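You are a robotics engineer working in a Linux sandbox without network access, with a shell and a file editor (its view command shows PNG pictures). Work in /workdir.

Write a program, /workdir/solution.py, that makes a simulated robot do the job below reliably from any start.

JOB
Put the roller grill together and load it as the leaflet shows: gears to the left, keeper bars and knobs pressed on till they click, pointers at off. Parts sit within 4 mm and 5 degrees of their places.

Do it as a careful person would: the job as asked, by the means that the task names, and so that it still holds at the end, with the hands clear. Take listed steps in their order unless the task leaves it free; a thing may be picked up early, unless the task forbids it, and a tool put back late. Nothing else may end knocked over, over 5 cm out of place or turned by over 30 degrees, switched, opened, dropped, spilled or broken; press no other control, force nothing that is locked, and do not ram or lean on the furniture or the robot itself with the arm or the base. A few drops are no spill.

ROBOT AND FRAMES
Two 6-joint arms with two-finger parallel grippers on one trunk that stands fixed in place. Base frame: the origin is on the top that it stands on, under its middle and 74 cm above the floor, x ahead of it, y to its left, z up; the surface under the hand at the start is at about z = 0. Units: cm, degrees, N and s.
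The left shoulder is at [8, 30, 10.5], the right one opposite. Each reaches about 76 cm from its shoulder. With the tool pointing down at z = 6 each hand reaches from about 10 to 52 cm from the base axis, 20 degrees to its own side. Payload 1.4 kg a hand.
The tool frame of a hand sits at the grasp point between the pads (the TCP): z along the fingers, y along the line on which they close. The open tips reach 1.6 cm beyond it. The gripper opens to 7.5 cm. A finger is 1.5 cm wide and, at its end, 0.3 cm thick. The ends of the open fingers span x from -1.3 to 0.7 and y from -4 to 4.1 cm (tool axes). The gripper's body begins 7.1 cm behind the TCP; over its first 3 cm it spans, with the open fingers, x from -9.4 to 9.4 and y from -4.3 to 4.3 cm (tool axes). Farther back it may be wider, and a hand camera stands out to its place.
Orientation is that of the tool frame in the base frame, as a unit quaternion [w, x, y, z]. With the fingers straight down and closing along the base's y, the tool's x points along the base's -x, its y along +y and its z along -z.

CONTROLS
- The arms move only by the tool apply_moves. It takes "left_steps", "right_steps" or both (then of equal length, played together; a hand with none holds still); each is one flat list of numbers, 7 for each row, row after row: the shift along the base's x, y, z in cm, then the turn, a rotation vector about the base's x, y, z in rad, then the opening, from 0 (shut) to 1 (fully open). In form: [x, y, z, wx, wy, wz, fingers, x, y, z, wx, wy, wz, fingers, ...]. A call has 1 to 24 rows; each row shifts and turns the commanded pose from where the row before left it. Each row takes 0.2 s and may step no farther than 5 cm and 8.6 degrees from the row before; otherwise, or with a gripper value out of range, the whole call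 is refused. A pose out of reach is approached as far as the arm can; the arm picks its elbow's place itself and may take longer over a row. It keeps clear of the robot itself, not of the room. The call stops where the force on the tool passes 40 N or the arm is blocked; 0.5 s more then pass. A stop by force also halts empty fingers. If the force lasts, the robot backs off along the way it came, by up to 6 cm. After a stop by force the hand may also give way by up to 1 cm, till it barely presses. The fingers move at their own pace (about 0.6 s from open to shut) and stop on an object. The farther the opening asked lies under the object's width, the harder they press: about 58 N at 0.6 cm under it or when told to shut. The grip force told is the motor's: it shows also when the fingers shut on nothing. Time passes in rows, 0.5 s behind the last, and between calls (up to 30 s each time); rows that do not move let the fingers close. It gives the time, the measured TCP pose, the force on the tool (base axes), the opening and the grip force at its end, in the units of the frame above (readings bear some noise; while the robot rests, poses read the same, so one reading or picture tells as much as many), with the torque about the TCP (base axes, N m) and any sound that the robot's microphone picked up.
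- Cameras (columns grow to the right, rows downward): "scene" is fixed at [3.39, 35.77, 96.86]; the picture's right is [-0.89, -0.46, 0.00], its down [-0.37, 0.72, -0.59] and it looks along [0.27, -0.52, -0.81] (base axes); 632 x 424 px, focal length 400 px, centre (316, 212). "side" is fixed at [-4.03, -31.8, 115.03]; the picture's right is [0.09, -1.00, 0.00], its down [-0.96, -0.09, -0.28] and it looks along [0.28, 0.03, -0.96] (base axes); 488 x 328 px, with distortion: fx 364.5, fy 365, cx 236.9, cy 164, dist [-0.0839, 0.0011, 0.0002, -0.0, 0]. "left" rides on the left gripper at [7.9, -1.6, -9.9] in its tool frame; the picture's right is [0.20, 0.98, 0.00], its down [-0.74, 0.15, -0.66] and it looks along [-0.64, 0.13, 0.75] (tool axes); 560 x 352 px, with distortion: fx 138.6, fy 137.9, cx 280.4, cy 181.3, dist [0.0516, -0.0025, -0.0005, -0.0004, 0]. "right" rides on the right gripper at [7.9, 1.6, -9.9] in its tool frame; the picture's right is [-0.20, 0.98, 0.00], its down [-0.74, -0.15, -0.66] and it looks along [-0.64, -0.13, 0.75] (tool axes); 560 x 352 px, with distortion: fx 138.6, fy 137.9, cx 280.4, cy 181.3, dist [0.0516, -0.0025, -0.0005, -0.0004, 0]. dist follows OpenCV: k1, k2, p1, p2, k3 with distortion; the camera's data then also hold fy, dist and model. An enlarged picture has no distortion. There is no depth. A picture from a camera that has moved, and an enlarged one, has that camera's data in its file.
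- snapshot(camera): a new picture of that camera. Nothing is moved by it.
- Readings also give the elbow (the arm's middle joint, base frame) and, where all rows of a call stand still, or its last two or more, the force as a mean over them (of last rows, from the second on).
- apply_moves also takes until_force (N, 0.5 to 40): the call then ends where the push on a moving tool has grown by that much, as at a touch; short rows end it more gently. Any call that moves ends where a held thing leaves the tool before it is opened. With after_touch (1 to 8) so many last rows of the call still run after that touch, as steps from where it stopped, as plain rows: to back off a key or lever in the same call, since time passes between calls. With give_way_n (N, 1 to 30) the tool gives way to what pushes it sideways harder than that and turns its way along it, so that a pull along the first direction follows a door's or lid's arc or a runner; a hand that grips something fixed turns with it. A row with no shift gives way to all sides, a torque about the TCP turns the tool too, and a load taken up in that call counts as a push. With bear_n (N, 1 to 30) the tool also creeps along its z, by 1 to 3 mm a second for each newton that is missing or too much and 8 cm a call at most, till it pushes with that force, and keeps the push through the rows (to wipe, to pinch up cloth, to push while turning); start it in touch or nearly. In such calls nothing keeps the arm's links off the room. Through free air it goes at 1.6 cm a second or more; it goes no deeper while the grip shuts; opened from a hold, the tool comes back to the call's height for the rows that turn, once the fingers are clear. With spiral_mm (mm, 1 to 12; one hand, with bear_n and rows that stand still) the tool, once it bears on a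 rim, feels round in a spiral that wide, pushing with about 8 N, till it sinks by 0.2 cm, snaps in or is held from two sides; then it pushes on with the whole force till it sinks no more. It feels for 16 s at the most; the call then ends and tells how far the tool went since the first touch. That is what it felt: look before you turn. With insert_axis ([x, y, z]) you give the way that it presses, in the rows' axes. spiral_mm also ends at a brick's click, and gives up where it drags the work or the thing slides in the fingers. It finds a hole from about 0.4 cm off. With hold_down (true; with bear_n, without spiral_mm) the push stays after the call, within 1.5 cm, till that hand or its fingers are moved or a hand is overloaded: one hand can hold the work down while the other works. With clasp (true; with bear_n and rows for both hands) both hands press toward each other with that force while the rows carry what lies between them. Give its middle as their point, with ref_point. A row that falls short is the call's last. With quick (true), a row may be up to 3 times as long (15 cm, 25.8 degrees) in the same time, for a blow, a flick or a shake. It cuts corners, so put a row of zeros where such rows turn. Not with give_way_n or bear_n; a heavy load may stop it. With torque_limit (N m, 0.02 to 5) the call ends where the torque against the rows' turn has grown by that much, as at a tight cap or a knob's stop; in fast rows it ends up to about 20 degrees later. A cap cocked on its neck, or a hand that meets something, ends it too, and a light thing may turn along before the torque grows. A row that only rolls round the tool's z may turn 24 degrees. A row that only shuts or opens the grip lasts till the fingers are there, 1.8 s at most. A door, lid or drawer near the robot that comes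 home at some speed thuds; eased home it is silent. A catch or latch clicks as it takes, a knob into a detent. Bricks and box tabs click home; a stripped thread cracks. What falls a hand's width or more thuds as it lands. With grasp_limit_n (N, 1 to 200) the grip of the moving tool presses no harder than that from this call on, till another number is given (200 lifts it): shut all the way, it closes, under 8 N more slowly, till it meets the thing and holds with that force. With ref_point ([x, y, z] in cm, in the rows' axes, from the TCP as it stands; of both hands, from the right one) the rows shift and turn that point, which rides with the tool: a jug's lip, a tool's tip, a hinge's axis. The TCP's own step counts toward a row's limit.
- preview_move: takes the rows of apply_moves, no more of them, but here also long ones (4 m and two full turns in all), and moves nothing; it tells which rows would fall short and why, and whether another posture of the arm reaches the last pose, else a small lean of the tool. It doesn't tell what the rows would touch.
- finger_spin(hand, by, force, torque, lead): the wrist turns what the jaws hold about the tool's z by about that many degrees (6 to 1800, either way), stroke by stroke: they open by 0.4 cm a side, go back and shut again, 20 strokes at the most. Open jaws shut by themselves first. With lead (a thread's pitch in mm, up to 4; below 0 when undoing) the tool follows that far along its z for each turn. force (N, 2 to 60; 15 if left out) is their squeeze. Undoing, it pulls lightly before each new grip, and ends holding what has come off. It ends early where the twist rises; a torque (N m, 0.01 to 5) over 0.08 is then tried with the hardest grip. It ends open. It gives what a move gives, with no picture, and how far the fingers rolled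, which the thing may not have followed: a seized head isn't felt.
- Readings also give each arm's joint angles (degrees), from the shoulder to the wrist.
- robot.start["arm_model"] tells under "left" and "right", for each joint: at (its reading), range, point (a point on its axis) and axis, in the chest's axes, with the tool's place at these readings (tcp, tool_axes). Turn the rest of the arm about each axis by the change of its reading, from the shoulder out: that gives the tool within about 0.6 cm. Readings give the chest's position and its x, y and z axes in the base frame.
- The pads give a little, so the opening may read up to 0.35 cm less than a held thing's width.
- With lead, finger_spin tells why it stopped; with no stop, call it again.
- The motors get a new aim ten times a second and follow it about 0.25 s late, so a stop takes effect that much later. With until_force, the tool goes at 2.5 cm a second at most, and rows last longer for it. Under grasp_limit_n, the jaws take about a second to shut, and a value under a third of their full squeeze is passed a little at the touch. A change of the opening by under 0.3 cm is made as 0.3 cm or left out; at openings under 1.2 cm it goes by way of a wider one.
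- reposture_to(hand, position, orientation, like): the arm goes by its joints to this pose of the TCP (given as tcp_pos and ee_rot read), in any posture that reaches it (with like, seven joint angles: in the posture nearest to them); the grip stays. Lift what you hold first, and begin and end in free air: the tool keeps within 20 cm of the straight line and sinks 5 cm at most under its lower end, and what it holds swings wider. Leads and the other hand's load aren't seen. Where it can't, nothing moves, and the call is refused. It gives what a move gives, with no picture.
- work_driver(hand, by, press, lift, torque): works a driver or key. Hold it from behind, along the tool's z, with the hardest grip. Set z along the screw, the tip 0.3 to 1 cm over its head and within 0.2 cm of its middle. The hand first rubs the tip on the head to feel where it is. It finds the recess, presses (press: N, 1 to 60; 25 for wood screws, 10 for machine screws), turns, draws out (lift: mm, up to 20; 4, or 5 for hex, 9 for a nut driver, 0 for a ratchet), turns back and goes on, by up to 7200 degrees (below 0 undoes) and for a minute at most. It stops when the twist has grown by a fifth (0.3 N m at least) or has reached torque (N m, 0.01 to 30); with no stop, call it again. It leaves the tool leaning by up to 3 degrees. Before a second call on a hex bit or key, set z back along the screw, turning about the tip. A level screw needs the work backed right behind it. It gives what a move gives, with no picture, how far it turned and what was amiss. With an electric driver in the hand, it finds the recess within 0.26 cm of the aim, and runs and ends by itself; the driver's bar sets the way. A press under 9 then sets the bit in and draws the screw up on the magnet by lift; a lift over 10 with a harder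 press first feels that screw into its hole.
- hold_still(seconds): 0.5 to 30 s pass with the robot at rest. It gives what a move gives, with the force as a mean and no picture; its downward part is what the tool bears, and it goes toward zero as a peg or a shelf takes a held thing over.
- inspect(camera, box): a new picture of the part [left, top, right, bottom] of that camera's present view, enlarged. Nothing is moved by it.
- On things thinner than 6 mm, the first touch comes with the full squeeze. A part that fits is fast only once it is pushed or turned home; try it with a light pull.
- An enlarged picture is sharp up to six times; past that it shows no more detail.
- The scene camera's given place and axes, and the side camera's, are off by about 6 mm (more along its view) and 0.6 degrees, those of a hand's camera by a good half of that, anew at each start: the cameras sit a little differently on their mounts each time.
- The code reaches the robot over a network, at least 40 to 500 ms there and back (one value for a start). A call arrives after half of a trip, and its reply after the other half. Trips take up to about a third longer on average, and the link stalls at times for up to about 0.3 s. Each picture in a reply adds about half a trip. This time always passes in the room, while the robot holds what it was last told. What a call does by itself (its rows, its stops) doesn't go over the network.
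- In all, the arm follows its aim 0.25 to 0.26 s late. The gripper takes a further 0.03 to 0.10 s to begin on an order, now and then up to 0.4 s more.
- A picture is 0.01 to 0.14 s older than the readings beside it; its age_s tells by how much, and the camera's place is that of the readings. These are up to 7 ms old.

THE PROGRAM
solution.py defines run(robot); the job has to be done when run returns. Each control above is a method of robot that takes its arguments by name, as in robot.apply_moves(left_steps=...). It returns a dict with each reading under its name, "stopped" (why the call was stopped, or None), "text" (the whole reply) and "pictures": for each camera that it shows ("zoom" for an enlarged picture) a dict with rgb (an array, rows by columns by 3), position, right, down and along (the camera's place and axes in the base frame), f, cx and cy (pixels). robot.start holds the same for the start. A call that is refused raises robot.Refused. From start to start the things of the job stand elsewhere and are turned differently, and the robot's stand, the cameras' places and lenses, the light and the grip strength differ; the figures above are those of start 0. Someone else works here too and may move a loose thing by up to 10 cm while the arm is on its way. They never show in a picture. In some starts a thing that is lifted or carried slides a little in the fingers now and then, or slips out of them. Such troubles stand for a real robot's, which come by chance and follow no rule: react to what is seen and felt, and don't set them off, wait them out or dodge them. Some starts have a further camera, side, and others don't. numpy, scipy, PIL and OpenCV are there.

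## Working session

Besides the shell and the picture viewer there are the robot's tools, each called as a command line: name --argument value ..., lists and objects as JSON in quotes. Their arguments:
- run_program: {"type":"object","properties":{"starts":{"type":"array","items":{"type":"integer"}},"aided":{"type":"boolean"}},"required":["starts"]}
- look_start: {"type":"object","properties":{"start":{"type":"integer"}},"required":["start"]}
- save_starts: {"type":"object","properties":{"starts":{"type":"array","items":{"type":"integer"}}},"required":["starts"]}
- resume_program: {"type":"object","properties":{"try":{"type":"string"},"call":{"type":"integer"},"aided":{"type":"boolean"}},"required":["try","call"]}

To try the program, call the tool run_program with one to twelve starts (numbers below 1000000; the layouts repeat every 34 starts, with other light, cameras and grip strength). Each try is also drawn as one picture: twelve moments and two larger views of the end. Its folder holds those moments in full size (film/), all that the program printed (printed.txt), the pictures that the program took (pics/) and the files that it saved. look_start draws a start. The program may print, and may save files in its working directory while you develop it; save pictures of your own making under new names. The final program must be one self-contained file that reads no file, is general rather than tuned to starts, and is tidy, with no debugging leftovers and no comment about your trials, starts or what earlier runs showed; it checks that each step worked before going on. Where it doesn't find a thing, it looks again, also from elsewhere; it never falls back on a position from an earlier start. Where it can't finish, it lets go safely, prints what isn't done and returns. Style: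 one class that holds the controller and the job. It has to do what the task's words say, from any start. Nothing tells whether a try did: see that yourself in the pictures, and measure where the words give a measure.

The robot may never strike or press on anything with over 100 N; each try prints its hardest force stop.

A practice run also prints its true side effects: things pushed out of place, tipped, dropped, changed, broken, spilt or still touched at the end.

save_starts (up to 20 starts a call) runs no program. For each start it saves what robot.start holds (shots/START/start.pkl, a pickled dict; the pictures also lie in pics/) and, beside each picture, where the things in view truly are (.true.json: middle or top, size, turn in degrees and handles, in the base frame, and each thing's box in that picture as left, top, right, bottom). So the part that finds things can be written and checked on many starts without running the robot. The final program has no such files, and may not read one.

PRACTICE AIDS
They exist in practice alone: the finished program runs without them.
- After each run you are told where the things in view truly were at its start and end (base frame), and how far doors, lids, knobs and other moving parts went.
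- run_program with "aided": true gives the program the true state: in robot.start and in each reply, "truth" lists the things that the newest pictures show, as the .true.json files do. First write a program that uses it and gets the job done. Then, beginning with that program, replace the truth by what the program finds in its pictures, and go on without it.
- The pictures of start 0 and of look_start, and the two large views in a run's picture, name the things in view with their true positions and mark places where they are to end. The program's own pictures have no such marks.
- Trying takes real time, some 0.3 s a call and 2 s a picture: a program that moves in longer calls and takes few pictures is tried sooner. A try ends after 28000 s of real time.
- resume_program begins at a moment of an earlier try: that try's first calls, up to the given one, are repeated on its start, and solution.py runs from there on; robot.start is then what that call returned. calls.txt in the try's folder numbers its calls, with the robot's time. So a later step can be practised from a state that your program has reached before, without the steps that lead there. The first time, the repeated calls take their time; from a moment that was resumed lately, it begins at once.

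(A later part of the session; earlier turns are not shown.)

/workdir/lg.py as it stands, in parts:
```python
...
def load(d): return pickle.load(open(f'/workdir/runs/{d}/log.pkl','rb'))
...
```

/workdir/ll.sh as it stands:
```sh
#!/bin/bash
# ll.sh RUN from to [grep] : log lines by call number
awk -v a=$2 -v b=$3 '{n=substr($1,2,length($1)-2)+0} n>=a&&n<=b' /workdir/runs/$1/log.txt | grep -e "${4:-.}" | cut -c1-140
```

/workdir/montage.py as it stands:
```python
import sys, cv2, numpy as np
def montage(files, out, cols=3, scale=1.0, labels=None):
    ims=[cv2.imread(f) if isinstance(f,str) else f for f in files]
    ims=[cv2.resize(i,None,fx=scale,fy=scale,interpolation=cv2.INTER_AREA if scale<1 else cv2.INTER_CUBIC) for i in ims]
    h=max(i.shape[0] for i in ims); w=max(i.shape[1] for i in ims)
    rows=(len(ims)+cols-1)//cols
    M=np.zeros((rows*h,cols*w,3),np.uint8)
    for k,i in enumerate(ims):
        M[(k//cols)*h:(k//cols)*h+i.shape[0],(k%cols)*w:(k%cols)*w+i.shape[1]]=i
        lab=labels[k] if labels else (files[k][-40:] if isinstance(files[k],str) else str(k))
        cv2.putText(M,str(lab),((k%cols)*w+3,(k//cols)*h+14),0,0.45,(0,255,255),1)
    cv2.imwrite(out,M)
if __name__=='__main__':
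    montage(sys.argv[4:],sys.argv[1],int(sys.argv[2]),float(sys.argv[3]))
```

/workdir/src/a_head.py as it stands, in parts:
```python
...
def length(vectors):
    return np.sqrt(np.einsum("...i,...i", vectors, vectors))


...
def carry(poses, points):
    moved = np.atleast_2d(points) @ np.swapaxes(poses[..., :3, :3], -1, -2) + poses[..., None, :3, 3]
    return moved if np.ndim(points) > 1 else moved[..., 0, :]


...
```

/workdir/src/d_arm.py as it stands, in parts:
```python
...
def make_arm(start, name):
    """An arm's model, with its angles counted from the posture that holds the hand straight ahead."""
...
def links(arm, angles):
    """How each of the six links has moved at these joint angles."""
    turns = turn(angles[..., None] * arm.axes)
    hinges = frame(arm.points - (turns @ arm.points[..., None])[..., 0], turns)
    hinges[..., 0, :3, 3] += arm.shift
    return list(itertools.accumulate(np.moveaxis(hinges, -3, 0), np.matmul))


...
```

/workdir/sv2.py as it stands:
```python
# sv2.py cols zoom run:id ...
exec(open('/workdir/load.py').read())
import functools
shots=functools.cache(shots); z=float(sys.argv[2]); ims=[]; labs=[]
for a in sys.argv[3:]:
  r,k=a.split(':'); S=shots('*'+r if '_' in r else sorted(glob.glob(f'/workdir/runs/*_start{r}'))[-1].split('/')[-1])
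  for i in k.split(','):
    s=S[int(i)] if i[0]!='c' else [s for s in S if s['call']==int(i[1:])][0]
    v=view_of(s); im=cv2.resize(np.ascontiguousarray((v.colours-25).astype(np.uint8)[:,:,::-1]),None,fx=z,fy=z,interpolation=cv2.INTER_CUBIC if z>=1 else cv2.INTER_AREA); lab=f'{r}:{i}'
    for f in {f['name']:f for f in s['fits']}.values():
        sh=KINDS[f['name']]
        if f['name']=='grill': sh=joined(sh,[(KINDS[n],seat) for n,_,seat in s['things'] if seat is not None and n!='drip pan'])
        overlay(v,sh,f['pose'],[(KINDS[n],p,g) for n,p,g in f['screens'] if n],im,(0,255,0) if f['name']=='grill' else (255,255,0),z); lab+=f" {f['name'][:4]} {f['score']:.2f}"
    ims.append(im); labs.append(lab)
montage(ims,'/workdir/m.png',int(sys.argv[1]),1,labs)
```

View /workdir/m.png

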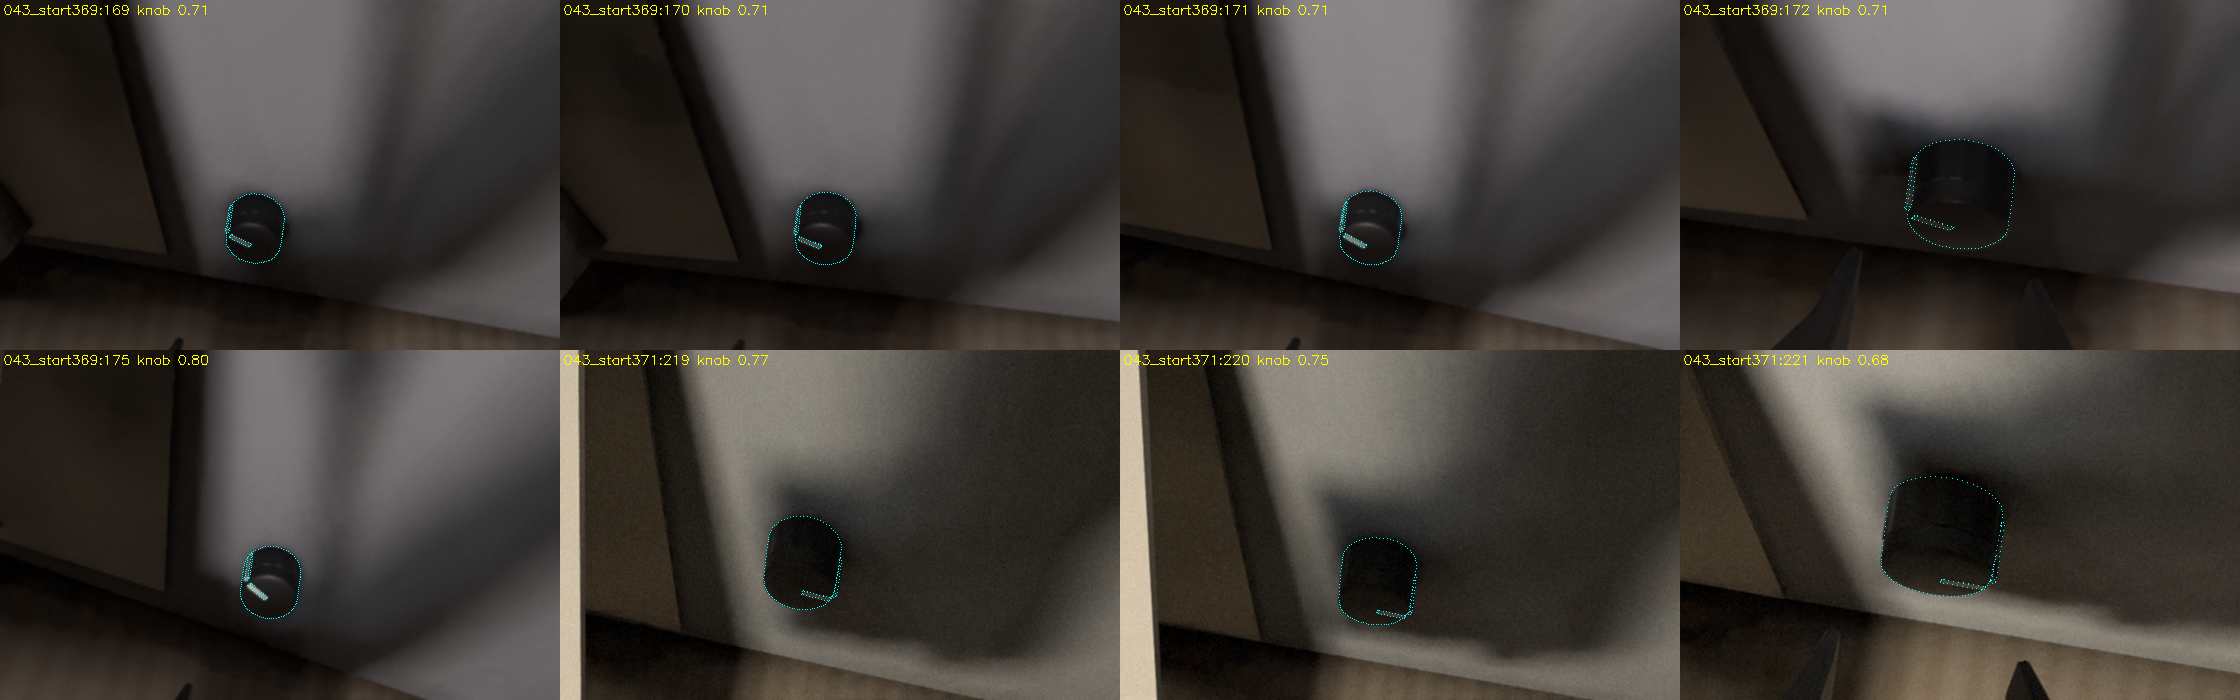

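```bash
cd /workdir && grep "survey" runs/043_start371/log.txt | head -14 | cut -c1-70; python sv2.py 4 1 043_start371:116,127,128,135,146,157,168,169
```

```text
[76] survey v18 [22 -17 0] missing [0, 5, 0, 2, 4, 1, 1]
[79] survey v19 [52 -17 0] missing [0, 5, 0, 2, 0, 1, 0]
[85] survey v20 [52 53 0] missing [0, 2, 0, 0, 0, 0, 0]
[88] survey v21 [22 53 0] missing [0, 2, 0, 0, 0, 0, 0]
[95] survey v22 [17 -9 0] missing [0, 2, 0, 0, 0, 0, 0]
[99] survey v23 [56 -23 0] missing [0, 2, 0, 0, 0, 0, 0]
[105] survey v24 [52 53 0] missing [0, 2, 0, 0, 0, 0, 0]
[108] survey v25 [21 60 0] missing [0, 2, 0, 0, 0, 0, 0]
[112] survey v26 [23 18 0] missing [0, 2, 0, 0, 0, 0, 0]
[115] survey v27 [49 18 0] missing [0, 2, 0, 0, 0, 0, 0]
[121] survey v28 [22 -19 0] missing [0, 2, 0, 0, 0, 0, 0]
[124] survey v29 [45 -12 0] missing [0, 2, 0, 0, 0, 0, 0]
[132] survey v30 [49 51 0] missing [0, 2, 0, 0, 0, 0, 0]
[137] survey v31 [21 45 0] missing [0, 1, 0, 0, 0, 0, 0]
```

View /workdir/m.png

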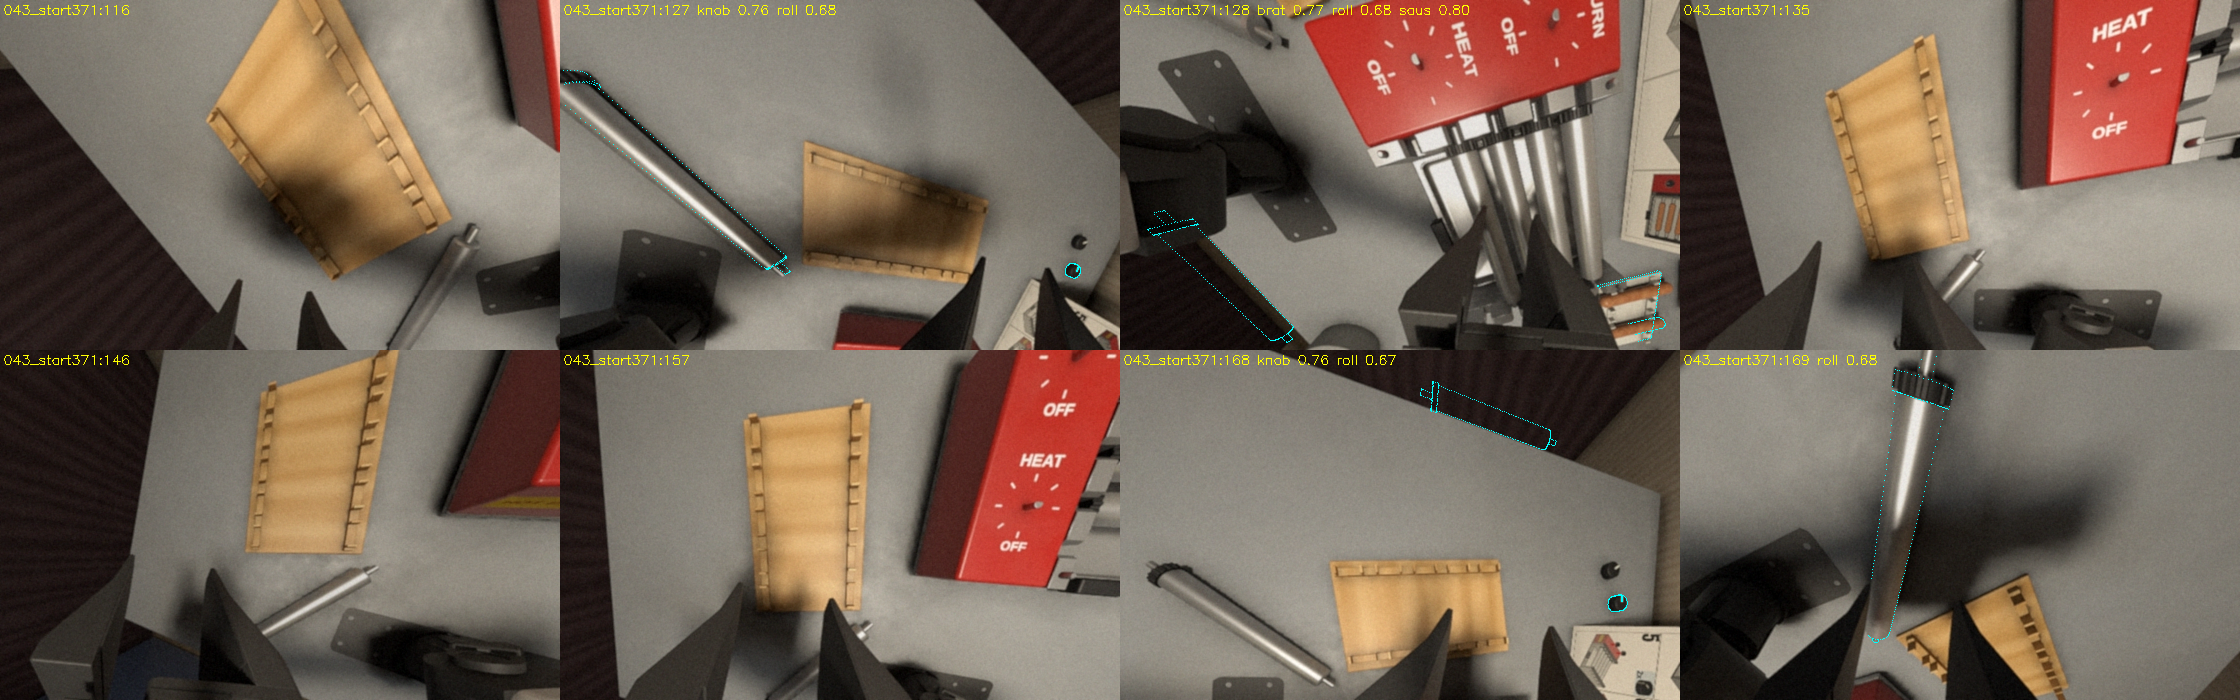

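```bash
cd /workdir && cat src/c_vision.py
```

```text
# ---------------------------------------------------------------- fitting shapes to pictures

SECTOR = 15 * DEGREE


def camera_pose(picture):
    axes = np.transpose([picture["right"], picture["down"], picture["along"]])
    return frame(picture["position"], Rotation.from_matrix(axes).as_matrix())


def make_view(picture, eye):
    """An undistorted picture that was taken from the pose eye."""
    colours = picture["rgb"].astype(np.float32) + 25
    return Record(eye=eye, f=picture["f"], centre=np.array([picture["cx"], picture["cy"]]) - 0.5, colours=colours, screens=[],
                  blurred=functools.cache(lambda width: cv2.GaussianBlur(colours, (0, 0), width)))


def project(view, points):
    """The pixels of points in the camera's frame."""
    return view.centre + view.f * points[..., :2] / np.maximum(points[..., 2:], 1e-3)


def sample(image, pixels):
    pixels = pixels.astype(np.float32)
    return cv2.remap(image, pixels[..., 0], pixels[..., 1], cv2.INTER_LINEAR, borderMode=cv2.BORDER_REPLICATE)


def spread(shift, tilt, rise=None, swing=None):
    """The covariance of a pose with these standard deviations; along and about z they may differ."""
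    return np.diag([shift, shift, shift if rise is None else rise, tilt, tilt, tilt if swing is None else swing]) ** 2


def spread_from(source, doubt):
    """The covariance that a doubt about the frame source amounts to in its parent frame."""
    lever = np.cross(np.eye(3), source[:3, 3]) @ source[:3, :3]
    passing = np.block([[source[:3, :3], lever], [np.zeros((3, 3)), source[:3, :3]]])
    return passing @ doubt @ passing.T


def in_sight(view, points, screens):
    """Which of these points lie in the picture and behind none of the screens (shape, pose, growth)."""
    local = carry(inverse(view.eye), points)
    pixels = project(view, local)
    result = (local[:, 2] > 1.5) & (pixels > 3).all(1) & (pixels < np.subtract(view.colours.shape[1::-1], 4)).all(1)
    for shape, place, grow in screens:
        back = inverse(place)
        result[result] = ~hidden(shape, carry(back, view.eye[:3, 3]), carry(back, points[result]), grow)
    return result


def outline(shape, eye, most):
    """Up to so many of the shape's edge samples that show from an eye in its frame.

    Edges of a rare direction or tone tell the most, so they get more weight.
    """
    rays = eye - shape.points
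    first, second = (rays * shape.first).sum(1) > 0, (rays * shape.second).sum(1) > 0
    rim = first != second
    chosen = np.flatnonzero(rim | (first & second & ((shape.first * shape.second).sum(1) < 0.75)))
    stride = int(len(chosen) / most) + 1
    chosen = chosen[::stride]
    chosen = chosen[~hidden(shape, eye, shape.points[chosen])]
    steps, tones = shape.steps[chosen] * stride, shape.tones[chosen] * rim[chosen, None]
    groups = np.abs(steps).argmax(1) + 3 * tones.any(1)
    return Record(points=shape.points[chosen], steps=steps, tones=tones, outward=shape.first[chosen] + shape.second[chosen],
                  rarity=(np.bincount(groups, length(steps))[groups] + 2) ** -0.5)


def seen_outline(view, shape, place, screens, most):
    """The part of a shape's outline that the view shows, with its share of the whole."""
    line = outline(shape, carry(inverse(place), view.eye[:3, 3]), most)
    shown = in_sight(view, carry(place, line.points), [*view.screens, *screens])
    return Record(share=shown.sum() / max(len(shown), 1), **{name: values[shown] for name, values in vars(line).items()})


def find_edges(view, line, place, blur):
    """The picture's edges across each sample of an outline, and how a small move of the shape shifts the samples."""
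    local = inverse(view.eye) @ place
    points = carry(local, line.points)
    pixels = project(view, points)
    along = 10 * (project(view, carry(local, line.points + line.steps / 10)) - pixels)
    across = unit(along) @ [[0, 1], [-1, 0]]
    across[((project(view, carry(local, line.points + line.outward / 50)) - pixels) * across).sum(1) < 0] *= -1
    stride = max(1, round(blur / 1.5) / 2)
    offsets = stride * np.arange(-int(3 * blur / stride) - 3, int(3 * blur / stride) + 4)
    image = view.blurred(0.7 * stride)
    aside = unit(along) * np.clip(length(along) / 3, 0.5, 2.5)[:, None]
    profiles = sum(sample(image, (pixels + k * aside)[:, None] + across[:, None] * offsets[:, None]) for k in (-1, 0, 1))
    change = (profiles[:, :-2] - profiles[:, 2:]) / ndimage.uniform_filter1d(profiles.mean(2), 7, axis=1)[:, 1:-1, None]
    strength = np.where(line.tones.any(1)[:, None], np.maximum((change * line.tones[:, None]).sum(2), 0), length(change))
    before, here, after = strength[:, :-2], strength[:, 1:-1], strength[:, 2:]
    peaks = (here > before) & (here >= after)
    pull = (view.f / points[:, 2:] * np.c_[across, -(across * points[:, :2]).sum(1) / points[:, 2]]) @ local[:3, :3]
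    return Record(offsets=offsets[2:-2] + peaks * stride / 2 * (before - after) / np.minimum(before - 2 * here + after, -1e-9),
                  weights=peaks * here ** 2 / (here ** 2 + 0.08 ** 2) * (0.3 + 0.7 * here / (here.max(1, keepdims=True) + 1e-9)),
                  sizes=np.minimum(length(along) / 4 / stride, 1), slopes=np.c_[pull, np.cross(line.points, pull)])


def fit(view, shape, guess, doubt, screens=(), start=None):
    """Moves a shape from a guessed pose, which has this covariance, until its outline lies on the picture's edges.

    The score is the share of the visible outline that has found an edge.
    """
    place, prior = guess if start is None else start, np.linalg.inv(doubt)
    lever = length(shape.corners).max() / 2
    slack = np.sqrt(np.diag(doubt)[:3].max() + lever ** 2 * np.diag(doubt)[3:].max())
    blur = np.clip(view.f * slack / length(guess[:3, 3] - view.eye[:3, 3]), 2, 20)
    blurs = np.geomspace(blur, 1, int(2 * np.log(blur)) + 2)
    for count, blur in enumerate(blurs):
        if count == 0 or count == len(blurs) - 2:
            line = seen_outline(view, shape, place, screens, 400 if blur > 2 else 1500)
        if len(line.points) < 10:
            return Record(shape=shape, pose=guess, doubt=doubt, score=0.0, share=0.0)
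        edges = find_edges(view, line, place, blur)
        strayed, step = twist(inverse(guess) @ place), np.zeros(6)
        for _ in range(6):
            near = edges.weights * np.exp(-0.5 * ((edges.offsets - (edges.slopes @ step)[:, None]) / blur) ** 2)
            found = near.sum(1) / (near.sum(1) + 0.15)
            trusted = edges.slopes.T * found * edges.sizes / (2 * blur) ** 2
            knowledge = trusted @ edges.slopes + prior
            step = np.linalg.solve(knowledge, trusted @ ((near * edges.offsets).sum(1) / (near.sum(1) + 1e-9)) - prior @ strayed)
        place = place @ untwist(step)
    score = np.average(found, weights=edges.sizes * line.rarity)
    return Record(shape=shape, pose=place, doubt=np.linalg.inv(knowledge), score=score, share=line.share)


def best_of(fits):
    return max(fits, key=lambda found: found.score)


def edge_maps(view, middle, span, scale):
    """The view laid onto the level plane around a point, as a function that gives its edges of a tone and direction."""
    steps = (np.arange(int(span * scale) + 1) - span * scale / 2) / scale
    points = middle + np.dstack([*np.meshgrid(steps, steps), np.zeros((len(steps),) * 2)])
    pixels = project(view, carry(inverse(view.eye), points))
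    blur = 0.5 * view.f / length(middle - view.eye[:3, 3]) / scale
    image = sample(view.blurred(blur), pixels)
    shown = in_sight(view, points[::3, ::3].reshape(-1, 3), view.screens).reshape(points[::3, ::3].shape[:2])
    shown = cv2.resize(shown.astype(np.float32), image.shape[:2])
    slopes = [cv2.Sobel(image, -1, *order) / 4 / cv2.blur(image.mean(2), (5, 5))[..., None] for order in ((1, 0), (0, 1))]
    total = length(slopes[0]) ** 2 + length(slopes[1]) ** 2 + 1e-9

    @functools.cache
    def edges(tone, direction):
        change = -np.cos(direction * SECTOR) * slopes[0] - np.sin(direction * SECTOR) * slopes[1]
        strength = np.maximum(change @ tone, 0) if any(tone) else length(change)
        result = shown * strength ** 2 / (strength ** 2 + 0.12 ** 2) * (length(change) ** 2 / total) ** 4
        return cv2.GaussianBlur(cv2.dilate(result.astype(np.float32), np.ones((3, 3))), (0, 0), 0.8)

    return edges


def propose(view, kind, middle, reach):
    """Level poses at a point's height and near it, the likeliest first, at which the view has edges like a thing's outline."""
    size, top = length(kind.shape.corners[:, :2]).max(), kind.shape.corners[:, 2].max()
    scale, level, eye = min(4, 40 / size), middle + max(top - 1.5, 0) * Z, view.eye[:3, 3]
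    border, side = int((size + 3) * scale), int(2 * reach * scale)
    edges = edge_maps(view, level, (side + 2 * border) / scale, scale)
    yaws = np.linspace(0, 2 * np.pi / len(kind.flips), int(10 * size / len(kind.flips)), endpoint=False)
    scores = np.zeros((len(yaws), side, side), np.float32)
    for score, place in zip(scores, pose(middle, yaws[:, None] * Z)):
        line = outline(kind.shape, carry(inverse(place), eye), 70 * max(top, 2))
        rays = carry(place, np.array([line.points, line.points + line.steps, line.points + line.outward / 50])) - eye
        here, onward, outward = (eye + rays * (level[2] - eye[2]) / rays[..., 2:] - level) @ (1, 1j, 0)
        across = 1j * (onward - here) * np.sign(((outward - here) / (onward - here)).imag)
        weights = abs(across) * line.rarity * (line.points[:, 2] > top - 3.1) * (abs(here) * scale < border)
        corners = np.round(border + np.c_[here.real, here.imag] * scale).astype(int)
        directions = np.round(np.angle(across) / SECTOR).astype(int) % round(2 * np.pi / SECTOR)
        for weight, (column, row), direction, tone in zip(*(item.tolist() for item in (weights / weights.sum(), corners, directions, line.tones))):
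            if weight:
                score += weight * edges(tuple(tone), direction)[row:row + side, column:column + side]
    window = (len(yaws) // 3, int(3 * scale), int(3 * scale))
    peaks = np.argwhere((scores > 0.22) & (scores == ndimage.maximum_filter(scores, window, mode=("wrap", "nearest", "nearest"))))
    peaks = peaks[np.argsort(-scores[tuple(peaks.T)])]
    return pose(middle + (peaks[:, ::-1] - side / 2) * (1, 1, 0) / scale, yaws[peaks[:, :1]] * Z)


def spot_grill(view):
    """The two rough poses of the grill that go with the biggest red patch over the table, its control box."""
    xs, ys = np.meshgrid(np.arange(8, 62, 0.5), np.arange(-50, 50, 0.5))
    points = np.dstack([xs, ys, np.full(xs.shape, 8.5)])
    colours = np.log(sample(view.colours, project(view, carry(inverse(view.eye), points))))
    shown = in_sight(view, points.reshape(-1, 3), []).reshape(xs.shape)
    red, green, blue = np.moveaxis(colours - np.median(colours[shown], axis=0), -1, 0)
    patches = ndimage.label(ndimage.binary_opening(shown & (red - green > 0.25) & (red - green > 2.5 * (green - blue)), iterations=2))[0]
    sizes = np.bincount(patches.ravel(), patches.ravel() > 0)
    if sizes.max() < 250:
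        return []
    centre, sides, angle = cv2.minAreaRect(points[patches == sizes.argmax(), :2].astype(np.float32))
    return [pose((*centre, 0), np.radians(angle + 90 * (sides[0] > sides[1]) + flip) * Z) @ pose(11 * X) for flip in (0, 180)]
```

```bash
cd /workdir && ./ll.sh 043_start349 355 366; echo ...;  ./ll.sh 043_start349 405 420 "survey\|PLAN\|SETB"; echo ...; ./ll.sh 043_start349 497 575 | grep -v "  v[0-9]* \(keeper\|grill\) 0\.[6-9]" | cut -c1-125
```

```text
[361] TEXT right hand out of reach, : row 14 (row 14: the arm would meet the other arm; short by 0.4 cm and 0.0 degrees)
[362] SETTLE [0 0.1 0 0 -0.2 0] time: 666.6|left_tcp_pos: [19.12, 57.22, 23.18]|left_ee_rot: [0.236, -0.534, 0.7
[363] SETTLE [-0.1 0 -0.1 0.1 -0.1 0.1] time: 667.6|left_tcp_pos: [19.14, 57.22, 23.17]|left_ee_rot: [0.236, -0.534, 0.7
[363] SETBACK in hover : the right arm met something @ travel drive drive
[363] PLAN roller left 10.68 [14.4 30.4 1.5 -98]
...
[412] SETBACK in bring : it can't be found @ fetch approach plan plan
...
[497]   steer 4/0.09 [0.08 -0.12 -0.04 -0.4 -0 0] z 13.03 F [-1 -2 -1] lag [0.4 0.9 0.5 0.8 0.6 0.6] q [55 31 -29 74 -17 62]
[498]  seat [0.19 -0.12 1.33 0.1 -0.5 -0]
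[499]   steer 1/0.09 [0.05 -0.01 -0 0.3 -0.2 -0] z 13.03 F [0 -1 -1] lag [0.4 0.9 0.5 -1.5 0.7 0.6]
[500]  seat [-0.03 -0.05 1.33 0.1 0.1 -0.2]
[502]   steer 2/0.13 [0.06 -0.11 -0.1 -0.5 -1.2 0.6] z 12.29 F [-2 -1 -0] lag [0.3 1 0.4 0.6 -1.1 -0.6] q [56 32 -29 74 -17 6
[504]   steer 2/0.15 [0.08 -0.02 -0.16 -0.8 -1.9 -0] z 11.58 F [-1 -3 4] lag [0.4 1.4 0.2 0.6 0.6 1] q [55 33 -29 74 -17 61]
[505]   bear 8 True z 11.37 F [-0 -1 9]
[506]   bear 13 True z 11.21 F [0 -2 14]
[507] TEXT heard: snap
[507]   bear 18 True z 11.05 F [0 -1 21]
[508] TEXT heard: pop
[508]   bear 0 True z 11.50 F [-1 -2 3]
[508] SETBACK in mount : the keeper bar didn't click @ mount press
[510] SETTLE [-0.1 0 0.3 -0.7 -0.2 0] time: 916.9|left_tcp_pos: [18.99, 57.64, 23.23]|left_ee_rot: [0.241, -0.535, 0.7
[518] GRILL moved [0.31 0.51 0.32 0.6 -0.1 -0.6]
[518] MOUNT
[526]  seat [0.73 0.12 6.33 1.8 4.4 0.6]
[529]   steer 3/0.25 [-0.1 0.05 -0.22 -0.1 0.2 0.2] z 13.75 F [2 2 0] lag [0.4 -2.2 0.1 1.4 -1 -0.5]
[530]  seat [-0.13 0.1 1.87 -0.7 0.3 -0]
[534]   steer 4/0.09 [-0.02 -0.04 0.24 -0 0.3 0.1] z 13.44 F [2 3 0] lag [0.4 -2.1 0.4 1.3 0.8 0.9] q [55 30 -29 74 -17 62]
[535]  seat [0.07 -0.01 1.45 -0.4 0.4 -0.1]
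[537]   steer 2/0.13 [0.11 0.04 0.05 -0.6 -0.6 0.1] z 12.78 F [1 0 0] lag [0.4 1.6 0 -1.2 -0.8 -0.6] q [55 31 -28 73 -17 61]
[539]   steer 2/0.15 [-0.01 -0.03 0.11 -1.2 -0.9 0.1] z 12.13 F [2 0 2] lag [0.4 2 -0.2 1.3 0.6 1.2] q [55 32 -28 73 -17 61]
[540]   bear 8 True z 11.74 F [2 1 10]
[541]   bear 13 True z 11.50 F [0 0 15]
[542] TEXT heard: snap
[542]   bear 18 True z 11.23 F [1 -0 22]
[543]   bear 0 True z 11.75 F [0 -1 2]
[544] TEXT heard: pop
[544]   fingers 2.60 -> 2.59 0.10
[545] TEXT heard: snap
[545]   fingers 0.00 -> 1.51 57.40
[546]   bear 0 True z 11.82 F [-1 -1 -0]
[547]   fingers 2.60 -> 2.61 0.00
[548]   fingers 2.60 -> 2.61 0.00
[550] SETTLE [-0.1 0 0 -0.5 -0.2 0] time: 997.7|left_tcp_pos: [18.95, 57.81, 24.13]|left_ee_rot: [0.247, -0.533, 0.7
[551] CHECK keeper bar [-0 -0.01 -0.02 -0.6 -0.2 0.1]
[551] PLAN keeper bar right 0.14 [7.5 -53.7 0.9 53]
[556]  v108 first [0.76] [-0.08 0.1 -0.12 0 0 -0.4]
[557]   steer 1/0.4 [0.15 0.03 0.11 -0 0.3 0.1] z 5.34 F [0 -1 2] lag [-0.1 1.3 0.6 -1 -0.6 0.7]
[560]   steer 2/0.2 [-0.04 -0.02 -0.24 0.9 -0.4 0.1] z 5.22 F [-0 0 -0] lag [0 -1.3 -1.2 -1.3 -0.9 0.5]
[561]   steer 1/0.15 [-0.08 -0.07 0.01 0.2 0 0.1] z 3.22 F [1 1 2] lag [-0.2 1 0.8 -1.1 1 -0.9]
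[562]   fingers 0.00 -> 0.00 42.50
[562] SETBACK in bring : the fingers missed the keeper bar @ fetch grasp
[563]   fingers 1.00 -> 1.01 0.00
[567] GRILL moved [0.27 0.48 0.27 0.2 -0.2 0.6]
[571] survey v111 [8 -54 0] missing [0, 0, 0, 0, 0, 0, 0]
[571] FOUND knob[53.9 32.2 0.9 -114]0.83 knob[60.5 38.7 0.9 -21]0.83 brat[49.7 -55.9 1.5 165]0.86 brat[54 -49 1.4 26]0.85 bra
[571] PLAN keeper bar right 0.16 [4.6 -48.3 0.8 53]
```

```bash
cd /workdir && ./ll.sh 043_start349 556 558; echo; ./ll.sh 043_start348 497 506; echo ...; ./ll.sh 043_start348 560 640 | grep -v "  v[0-9]* \(grill\) 0\.[6-9]" | cut -c1-125 | head -48; echo; ./ll.sh 043_start366 580 591 | grep -v "  v[0-9]* \(grill\) 0\.[6-9]" | cut -c1-135;  echo; ./ll.sh 043_start356 552 563 | grep -v "  v[0-9]* \(grill\) 0\.[6-9]" | cut -c1-135
```

```text
[556]  v108 first [0.76] [-0.08 0.1 -0.12 0 0 -0.4]
[557]   steer 1/0.4 [0.15 0.03 0.11 -0 0.3 0.1] z 5.34 F [0 -1 2] lag [-0.1 1.3 0.6 -1 -0.6 0.7]
[558]  v109 keeper 0.73/0.86 [-0.23 0.06 0.14 -0 0.9 0.1]
[558]  v109 keeper 0.75/0.87 [0.02 0.02 0.28 1.5 4.3 -0.2]
[558]  v109 keeper 0.77/0.96 [0.14 -0.17 0.9 7.7 3.2 -0.8]
[558]  v109 keeper 0.71/0.80 [-0.1 0.02 -0.44 0.2 1.2 0.4]

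[500]  v109 first [0.68, 0.68, 0.7, 0.71, 0.7, 0.71, 0.68, 0.83, 0.8] [-0.31 0.85 0.09 0 0 -2]
[500] PLAN knob right 2.21 [8.2 14.5 1.7 -45]
[504]  v110 first [0.78, 0.7, 0.67, 0.7, 0.7, 0.67, 0.67, 0.69, 0.79] [-0.08 0.22 0.05 0 0 2.3]
[505]   steer 1/0.4 [0.07 -0.27 0 0.2 0.1 0.2] z 6.30 F [0 1 1] lag [-0.3 0.9 1.3 -1.7 -1 -0.6]
[506]  v111 knob 0.32/1.00 [-0.09 0.28 0.4 0.3 0.1 2.5]
[506]  v111 knob 0.41/1.00 [-0.18 -0.13 0.6 -8.5 -5.3 -1.7]
[506]  v111 knob 0.33/1.00 [-0.12 -0.09 0.19 -0 0.2 -0.5]
[506] SETBACK in bring : the knob isn't where it was seen @ fetch grasp sight_loose sight_loose
...
[560]   steer 4/0.09 [-0.1 0.07 0.02 0.1 -0.5 -0.1] z 13.25 F [2 1 2] lag [0.1 -1.4 0.8 1.2 -1.5 -0.5] q [35 2 16 41 -27 35]
[562]  v124 knob 0.77/0.54 [-0.01 0 -0 0.5 0.1 0.3]
[562]  v124 knob 0.77/0.54 [-0.03 0.01 -0.01 0.5 0.3 0.3]
[562]  seat [-0.08 0.04 1.21 0.1 -0.3 -0.3]
[564]   steer 2/0.13 [-0.07 -0.03 0.21 0.6 -0.8 0] z 12.87 F [0 1 2] lag [0.1 1.1 0.9 1.4 -1.7 0.6] q [35 3 16 41 -26 34]
[566]   steer 2/0.15 [-0.05 -0.07 0.03 0.1 0.2 -0] z 12.07 F [1 2 4] lag [0.3 1.1 1.4 1.6 -1.7 0.5] q [35 2 19 38 -27 35]
[567]   bear 8 True z 11.94 F [-0 2 11]
[568] TEXT heard: snap
[568]   bear 13 True z 11.74 F [-3 -1 17]
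[569]   bear 0 True z 11.99 F [-2 -1 -1]
[571]  v126 knob 0.75/0.31 [0.01 0.02 0 0.8 0.4 0.3]
[571]  v126 knob 0.75/0.31 [0.11 0.04 0 0.4 1.4 0.1]
[571]  seat [-0.14 0.03 -0.01 0.3 0.5 -0.2]
[572]   fingers 4.10 -> 4.06 0.00
[573]   fingers 4.10 -> 4.06 0.10
[578]  v128 knob 0.77/0.82 [0.03 -0.02 0.34 0.1 0.2 -5.1]
[578] CHECK knob [0.03 -0.02 0.34 0.1 0.2 -5.1]
[584]  v130 knob 0.81/0.80 [-0 0.05 0.31 0.1 0.2 -6.1]
[584] CHECK knob [-0 0.05 0.31 0.1 0.2 -6.1]
[587] GRILL moved [-0.02 -0.07 0.14 -0.1 0.1 -0.2]
[592]  v133 knob 0.83/1.00 [0.03 0.04 0.42 -0.5 -0.3 -6.1]
[592] CHECK knob [0.03 0.04 0.42 -0.5 -0.3 -6.1]
[596]  v135 knob 0.83/0.78 [0.03 0.03 0.21 0.5 -1 -6.7]
[596] CHECK knob [0.03 0.03 0.21 0.5 -1 -6.7]
[596] SETBACK in bring : the knob doesn't sit in its place @ confirm
[599] GRILL moved [-0.08 -0.14 0.15 0.1 -0.1 -0.7]
[606] survey v137 [2 14 0] missing [0, 0, 0, 0, 0, 0, 0]
[606] FOUND knob[59.5 26.5 0.9 82]0.84 knob[40.1 -12.8 11.1 165]0.84 brat[58.9 -59.2 1.3 4]0.85 brat[53.8 -48.9 1.5 -2]0.85 b
[606] PLAN knob right 1.41 [40.1 -12.8 11.1 165]
[613]  v138 first [0.77, 0.8, 0.71, 0.78] [-0.05 -0.03 -0.25 0 0 -0.4]
[615]   steer 2/0.4 [0.13 -0.04 0.16 0.7 0.6 -0.1] z 15.26 F [-3 -1 -2] lag [0.6 0.6 -0.3 1 -1.6 0.7] q [28 22 -19 78 -11 41]
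[616]  v139 knob 0.78/0.75 [-0 -0.03 0.04 0.4 -0.2 -0.9]
[618]   steer 2/0.2 [0.15 0.05 0.06 -0.9 1 -0.2] z 13.65 F [2 2 2] lag [-0 -2 1.4 -1.7 1.2 -0.9]
[621]   steer 3/0.15 [0.02 0.05 0.11 0 -0.5 0.2] z 11.90 F [2 2 0] lag [0.4 -2 0.8 -1.9 -1.5 0.5]
[622]   fingers 0.00 -> 3.07 50.30
[622] MOUNT
[623]   bear 0 True z 11.88 F [-1 -1 -0]
[625]  v141 knob 0.85/0.31 [-0.03 0.01 0.05 0.3 -0.3 0.4]
[625]  seat [-0.06 0.02 -0 0.1 -0.4 -8.1]
[627]   steer 2/0.12 [-0.02 0.04 0.01 -0.1 -0.1 0.4] z 11.89 F [2 0 1] lag [0.2 -1.9 1.8 -1.9 1.2 -0.9] q [27 20 -9 67 -9 33]
[629]  v143 knob 0.84/0.31 [0.02 0 0.01 -0 -0.4 0.8]
[629]  seat [-0.05 0.01 -0.02 -0.1 -0.7 0.7]
[630]   fingers 4.10 -> 4.09 0.00
[631]   fingers 4.10 -> 4.09 0.10
[637]  v145 knob 0.83/1.00 [0.03 -0 0.35 -0 0.1 2.3]
[637] CHECK knob [0.03 -0 0.35 -0 0.1 2.3]
[637] PLAN knob left 6.52 [59.5 26.5 0.9 82]

[580]   fingers 0.00 -> 2.04 7.90
[582]  v131 bratwu 0.83/0.66 [-0.08 -0.01 -0.11 -0.1 0.6 -0.3]
[582] MOUNT
[585]  v132 bratwu 0.83/0.66 [0.05 0 0.03 -0.1 -0.3 -0.4]
[585]  seat [0.34 0.06 5.46 0 1.4 -0.2]
[588]   steer 3/0.25 [-0.04 -0.02 0.16 0.1 0.2 0.2] z 12.97 F [-1 -1 -2] lag [0.5 1.3 -0 0.9 1.4 0.9]
[589]  v133 bratwu 0.81/0.66 [-0.05 0 -0.06 -0 0.5 -0.5]
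[589]  seat [-0.1 0.06 2.36 0 0.7 0.1]
[591]   steer 2/0.13 [-0.07 0.27 0.63 0.9 0.8 -0.2] z 13.10 F [4 2 0] lag [0.5 -2 0.1 -1.1 1.4 0.6] q [21 33 -30 78 22 -67]
[591] SETBACK in mount : the bratwurst hangs up @ mount present line_up guide

[552]   steer 3/0.15 [-0.02 0.01 0.1 0.4 1.3 0] z 2.94 F [-1 0 1] lag [-0.2 1.7 -0.3 1.6 0.9 0.6]
[553]   fingers 0.00 -> 2.06 7.60
[555]  v126 bratwu 0.84/0.66 [-0.13 -0.01 -0.13 -0 0.7 -0.1]
[555] MOUNT
[558]  v127 bratwu 0.79/0.66 [-0.02 -0.01 -0.06 0.1 0.5 0.3]
[558]  v127 bratwu 0.81/0.66 [-0.17 0.05 -0.29 0.1 2.1 0.4]
[558]  seat [0.05 -0.43 5.61 0 2.4 -0.4]
[560]   steer 2/0.25 [-0.05 0.09 0.35 0.2 0.5 0.1] z 13.09 F [-1 1 -1] lag [-0.1 -2 -1.6 1.4 0.6 -0.7]
[561]  v128 bratwu 0.82/0.65 [-0.05 0.03 -0.06 0.1 0.8 0]
[561]  seat [-0.24 -0.05 2.39 0 1.2 -0.2]
[563]   steer 2/0.13 [-0.06 0.41 0.82 1.8 1.1 0.2] z 13.38 F [2 2 1] lag [-0.1 -1.4 -1.3 -0.7 -0.7 -0.5] q [36 41 -45 82 17 -58]
[563] SETBACK in mount : the bratwurst hangs up @ mount present line_up guide
```

```bash
cd /workdir && cat load.py | head -30; cat > t60.py <<'E'
exec(open('/workdir/load.py').read())
import matplotlib; matplotlib.use('Agg')
E
python -c "import matplotlib; print(matplotlib.__version__)"; python -c "import sklearn" 
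```

```text
import os; os.environ["OMP_NUM_THREADS"]=os.environ["OPENBLAS_NUM_THREADS"]="1"
import pickle,glob,time,sys
for _f in ('a_head','b_shapes','c_vision','d_arm'): exec(open(f'/workdir/src/{_f}.py').read())
from montage import montage
np.set_printoptions(precision=2,suppress=True,linewidth=190)
KINDS={k.name:k.shape for k in (GRILL,LEAFLET,PAN,ROLLER,KEEPER,KNOB,BRATWURST)}; KINDS.update({k.name:k.shape for k in (FINGERS,REST,BOARD)})
def shots(run): return pickle.load(open(glob.glob(f'/workdir/runs/{run}/shots.pkl')[0],'rb'))
def view_of(s):
    v=make_view(dict(f=s['f'],cx=s['centre'][0]+.5,cy=s['centre'][1]+.5,rgb=cv2.imdecode(s['png'],1)),s['eye'])
    v.screens=[(make_shape(gripper_solids(s['width']),20),s['hand'],0.25)]; return v
def brief(T): t=twist(T); return np.r_[t[:3],np.degrees(t[3:])]
def overlay(view,shape,place,screens=(),im=None,col=(0,255,0),z=1):
    if im is None: im=cv2.resize(np.ascontiguousarray((view.colours-25).astype(np.uint8)[:,:,::-1]),None,fx=z,fy=z,interpolation=cv2.INTER_CUBIC)
    l=seen_outline(view,shape,place,screens,700)
    for u in ((project(view,carry(inverse(view.eye)@place,l.points))+0.5)*z).astype(int): im[u[1],u[0]:u[0]+1+(z>1)]=col
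    return im
def true_pose(t):
    c=np.array(t['centre'],float)
    if t['name']=='roller grill': c[2]=0
    return pose(c,Z*np.radians(t['yaw']))Traceback (most recent call last):
  File "<string>", line 1, in <module>
    import matplotlib; print(matplotlib.__version__)
    ^^^^^^^^^^^^^^^^^
ModuleNotFoundError: No module named 'matplotlib'
Traceback (most recent call last):
  File "<string>", line 1, in <module>
    import sklearn
ModuleNotFoundError: No module named 'sklearn'
```

```bash
cd /workdir && cat > t60.py <<'E'
exec(open('/workdir/load.py').read())
start=pickle.load(open(glob.glob('/workdir/shots/*/start.pkl')[0],'rb'))
arm=make_arm(start,'left')
R=[]
for i,f in enumerate(sorted(glob.glob('/workdir/runs/04[3-9]_*/drives.npy'))):
    d=np.load(f); R.append(np.c_[d,np.full(len(d),i)])
D=np.vstack(R); print(D.shape)
call,right,load,n=D[:,:4].T; q0,a0,want,q1,a1,p3=[np.degrees(D[:,4+6*k:10+6*k]) for k in range(6)]; l0=np.degrees(D[:,40:52]).reshape(-1,2,6); run=D[:,52]
M=links(arm,np.radians(q1)); T=M[5]@arm.tool
P=[carry(M[max(k-1,0)],arm.points[k]) for k in range(6)]
tcp=T[:,:3,3]
def rad(p): return length(p[:,:2]-arm.points[0,:2])
r=np.c_[[rad(P[1]),rad(P[2]),rad(P[3]),rad(carry(M[3],arm.wrist)),rad(tcp)]].T
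lag=a1-q1; dq=q1-q0; last=want-p3; mv=want-q0
if __name__=='__main__':
  for j in range(6):
    print('J',j+1)
    for w in(-1,1):
        for lo,hi in((0.07,0.3),(0.3,1),(1,3),(3,200)):
            s=(w*mv[:,j]>lo)&(w*mv[:,j]<=hi)&(w*last[:,j]>0)
            e=(q1-want)[s,j]*w
            out=f' {w:2d} {lo}-{hi} n={s.sum():4d} over {np.mean(e):.2f}±{np.std(e):.2f} lag'
            for a,b in((0,25),(25,35),(35,45),(45,52),(52,70)):
                t=s&(r[:,4]>a)&(r[:,4]<=b)&(w*dq[:,j]>0.15)
                out+=f' {np.mean(lag[t,j]):5.2f}±{np.std(lag[t,j]):.2f}' if t.sum()>3 else '      -    '
            print(out)
E
python t60.py
```

```text
(4881, 53)
J 1
 -1 0.07-0.3 n= 196 over 0.07±0.15 lag -0.29±0.20 -0.24±0.22 -0.22±0.18 -0.39±0.17 -0.28±0.25
 -1 0.3-1 n= 214 over -0.04±0.18 lag -0.39±0.27 -0.49±0.27 -0.43±0.15 -0.46±0.17 -0.38±0.21
 -1 1-3 n=  68 over -0.06±0.18 lag -0.48±0.34 -0.44±0.27 -0.37±0.16 -0.61±0.21 -0.34±0.17
 -1 3-200 n= 689 over -0.00±0.29 lag -0.28±0.50 -0.40±0.27 -0.41±0.22 -0.45±0.18 -0.36±0.22
  1 0.07-0.3 n= 238 over 0.06±0.16 lag  0.15±0.23  0.31±0.18  0.31±0.13  0.27±0.17  0.35±0.24
  1 0.3-1 n= 204 over -0.03±0.20 lag  0.26±0.29  0.45±0.24  0.46±0.15  0.38±0.20  0.41±0.16
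  1 1-3 n=  59 over -0.08±0.20 lag  0.43±0.26  0.54±0.25  0.49±0.18      -          -    
  1 3-200 n= 679 over -0.02±0.27 lag  0.41±0.39  0.46±0.25  0.46±0.17  0.42±0.18  0.41±0.14
J 2
 -1 0.07-0.3 n= 393 over 0.03±0.20 lag -1.08±0.40 -1.75±0.36 -2.09±0.33 -2.37±0.49 -2.22±0.36
 -1 0.3-1 n= 548 over -0.08±0.29 lag -1.31±0.42 -1.71±0.50 -2.19±0.40 -2.41±0.49 -2.18±0.42
 -1 1-3 n= 490 over -0.19±0.49 lag -1.19±0.46 -1.49±0.53 -2.15±0.43 -2.52±0.44 -2.34±0.56
 -1 3-200 n= 653 over 0.16±0.54 lag -0.73±0.38 -1.19±0.36 -1.70±0.51 -2.10±0.71 -2.27±0.38
  1 0.07-0.3 n= 342 over 0.03±0.25 lag  0.57±0.36  0.62±0.44  1.05±0.28  1.11±0.36  1.46±0.39
  1 0.3-1 n= 670 over -0.03±0.31 lag  0.64±0.51  0.89±0.35  1.19±0.41  1.22±0.43  1.54±0.56
  1 1-3 n= 608 over -0.02±0.34 lag  0.73±0.36  0.95±0.35  1.12±0.43  1.33±0.45  1.53±0.50
  1 3-200 n= 681 over -0.05±0.47 lag  0.64±0.35  0.86±0.31  1.10±0.37  1.31±0.53  1.55±0.62
J 3
 -1 0.07-0.3 n=  20 over 0.19±0.44 lag      -     -0.83±0.75      -          -          -    
 -1 0.3-1 n=  49 over 0.08±0.57 lag -1.46±0.21 -1.09±0.59 -0.97±0.53 -0.95±0.49 -0.95±0.48
 -1 1-3 n=  84 over -0.04±0.56 lag -1.29±0.31 -1.21±0.34 -1.05±0.41 -1.67±0.65 -1.50±0.73
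 -1 3-200 n= 918 over -0.03±0.60 lag -1.33±0.37 -1.30±0.38 -1.25±0.56 -1.18±0.96 -1.18±1.27
  1 0.07-0.3 n=   8 over 0.27±0.73 lag      -          -          -          -          -    
  1 0.3-1 n=  32 over -0.02±0.41 lag  0.83±0.09  0.76±0.35      -          -          -    
  1 1-3 n= 391 over -0.01±0.38 lag  0.85±0.42  0.93±0.36  0.98±0.41  0.82±0.91  0.82±0.95
  1 3-200 n=1106 over -0.03±0.43 lag  0.88±0.31  0.86±0.34  0.93±0.44  1.09±0.66  1.07±0.91
J 4
 -1 0.07-0.3 n= 564 over 0.11±0.26 lag -1.68±0.49 -1.37±0.40 -1.21±0.46 -1.55±0.42 -1.35±0.52
 -1 0.3-1 n= 553 over 0.00±0.35 lag -1.59±0.58 -1.43±0.40 -1.35±0.46 -1.64±0.55 -1.70±0.69
 -1 1-3 n= 444 over -0.04±0.43 lag -1.59±0.73 -1.46±0.41 -1.36±0.45 -1.57±0.52 -1.63±0.70
 -1 3-200 n=1035 over -0.10±0.44 lag -1.47±0.47 -1.34±0.33 -1.47±0.42 -1.76±0.59 -1.73±0.79
  1 0.07-0.3 n= 417 over 0.06±0.25 lag  0.71±0.40  0.94±0.39  0.99±0.33  0.98±0.39  0.84±0.45
  1 0.3-1 n= 278 over -0.05±0.40 lag  0.88±0.51  1.12±0.69  1.18±0.37  1.00±0.44  1.32±0.69
  1 1-3 n= 150 over -0.01±0.39 lag  1.07±0.38  1.18±0.34  1.19±0.40  0.93±0.75  1.10±0.48
  1 3-200 n= 828 over -0.06±0.48 lag  1.22±0.41  1.22±0.31  1.21±0.36  1.13±0.59  1.21±0.74
J 5
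 -1 0.07-0.3 n= 694 over 0.09±0.17 lag -0.82±0.39 -1.16±0.44 -1.00±0.34 -0.84±0.25 -0.94±0.25
 -1 0.3-1 n= 540 over -0.04±0.24 lag -0.94±0.35 -1.19±0.49 -1.13±0.32 -1.04±0.22 -1.09±0.32
 -1 1-3 n= 135 over -0.02±0.37 lag -1.00±0.56 -1.09±0.39 -1.08±0.37 -1.11±0.28 -1.21±0.28
 -1 3-200 n= 572 over -0.09±0.33 lag -1.21±0.37 -1.16±0.28 -1.16±0.26 -1.09±0.28 -1.22±0.20
  1 0.07-0.3 n= 730 over 0.05±0.15 lag  1.05±0.42  0.70±0.47  0.95±0.30  0.91±0.23  0.98±0.22
  1 0.3-1 n= 495 over -0.04±0.23 lag  1.33±0.49  0.98±0.53  1.04±0.31  1.10±0.27  1.18±0.22
  1 1-3 n= 120 over 0.00±0.33 lag  0.94±0.50  0.87±0.27  1.10±0.29  1.16±0.29  1.26±0.30
  1 3-200 n= 562 over -0.08±0.30 lag  1.10±0.30  1.10±0.29  1.13±0.23  1.07±0.45  1.13±0.17
J 6
 -1 0.07-0.3 n= 786 over 0.04±0.15 lag -0.63±0.31 -0.75±0.31 -0.71±0.23 -0.75±0.23 -0.76±0.17
 -1 0.3-1 n= 318 over 0.00±0.24 lag -0.88±0.33 -0.86±0.33 -0.76±0.24 -0.88±0.25 -0.84±0.20
 -1 1-3 n=  78 over 0.01±0.33 lag -0.86±0.43 -1.06±0.55 -0.77±0.17 -0.77±0.19      -    
 -1 3-200 n= 679 over -0.07±0.30 lag -1.01±0.42 -0.93±0.29 -0.93±0.26 -0.95±0.28 -0.92±0.22
  1 0.07-0.3 n= 808 over 0.03±0.15 lag  0.77±0.37  0.72±0.28  0.76±0.25  0.72±0.21  0.73±0.26
  1 0.3-1 n= 316 over 0.00±0.24 lag  0.71±0.30  0.92±0.35  0.87±0.27  0.74±0.21  0.77±0.25
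  1 1-3 n=  96 over 0.04±0.26 lag  0.86±0.39  0.85±0.35  0.85±0.33  0.82±0.37  1.03±0.28
  1 3-200 n= 702 over -0.07±0.37 lag  1.09±0.56  0.99±0.31  1.01±0.31  0.96±0.28  1.09±0.25
```

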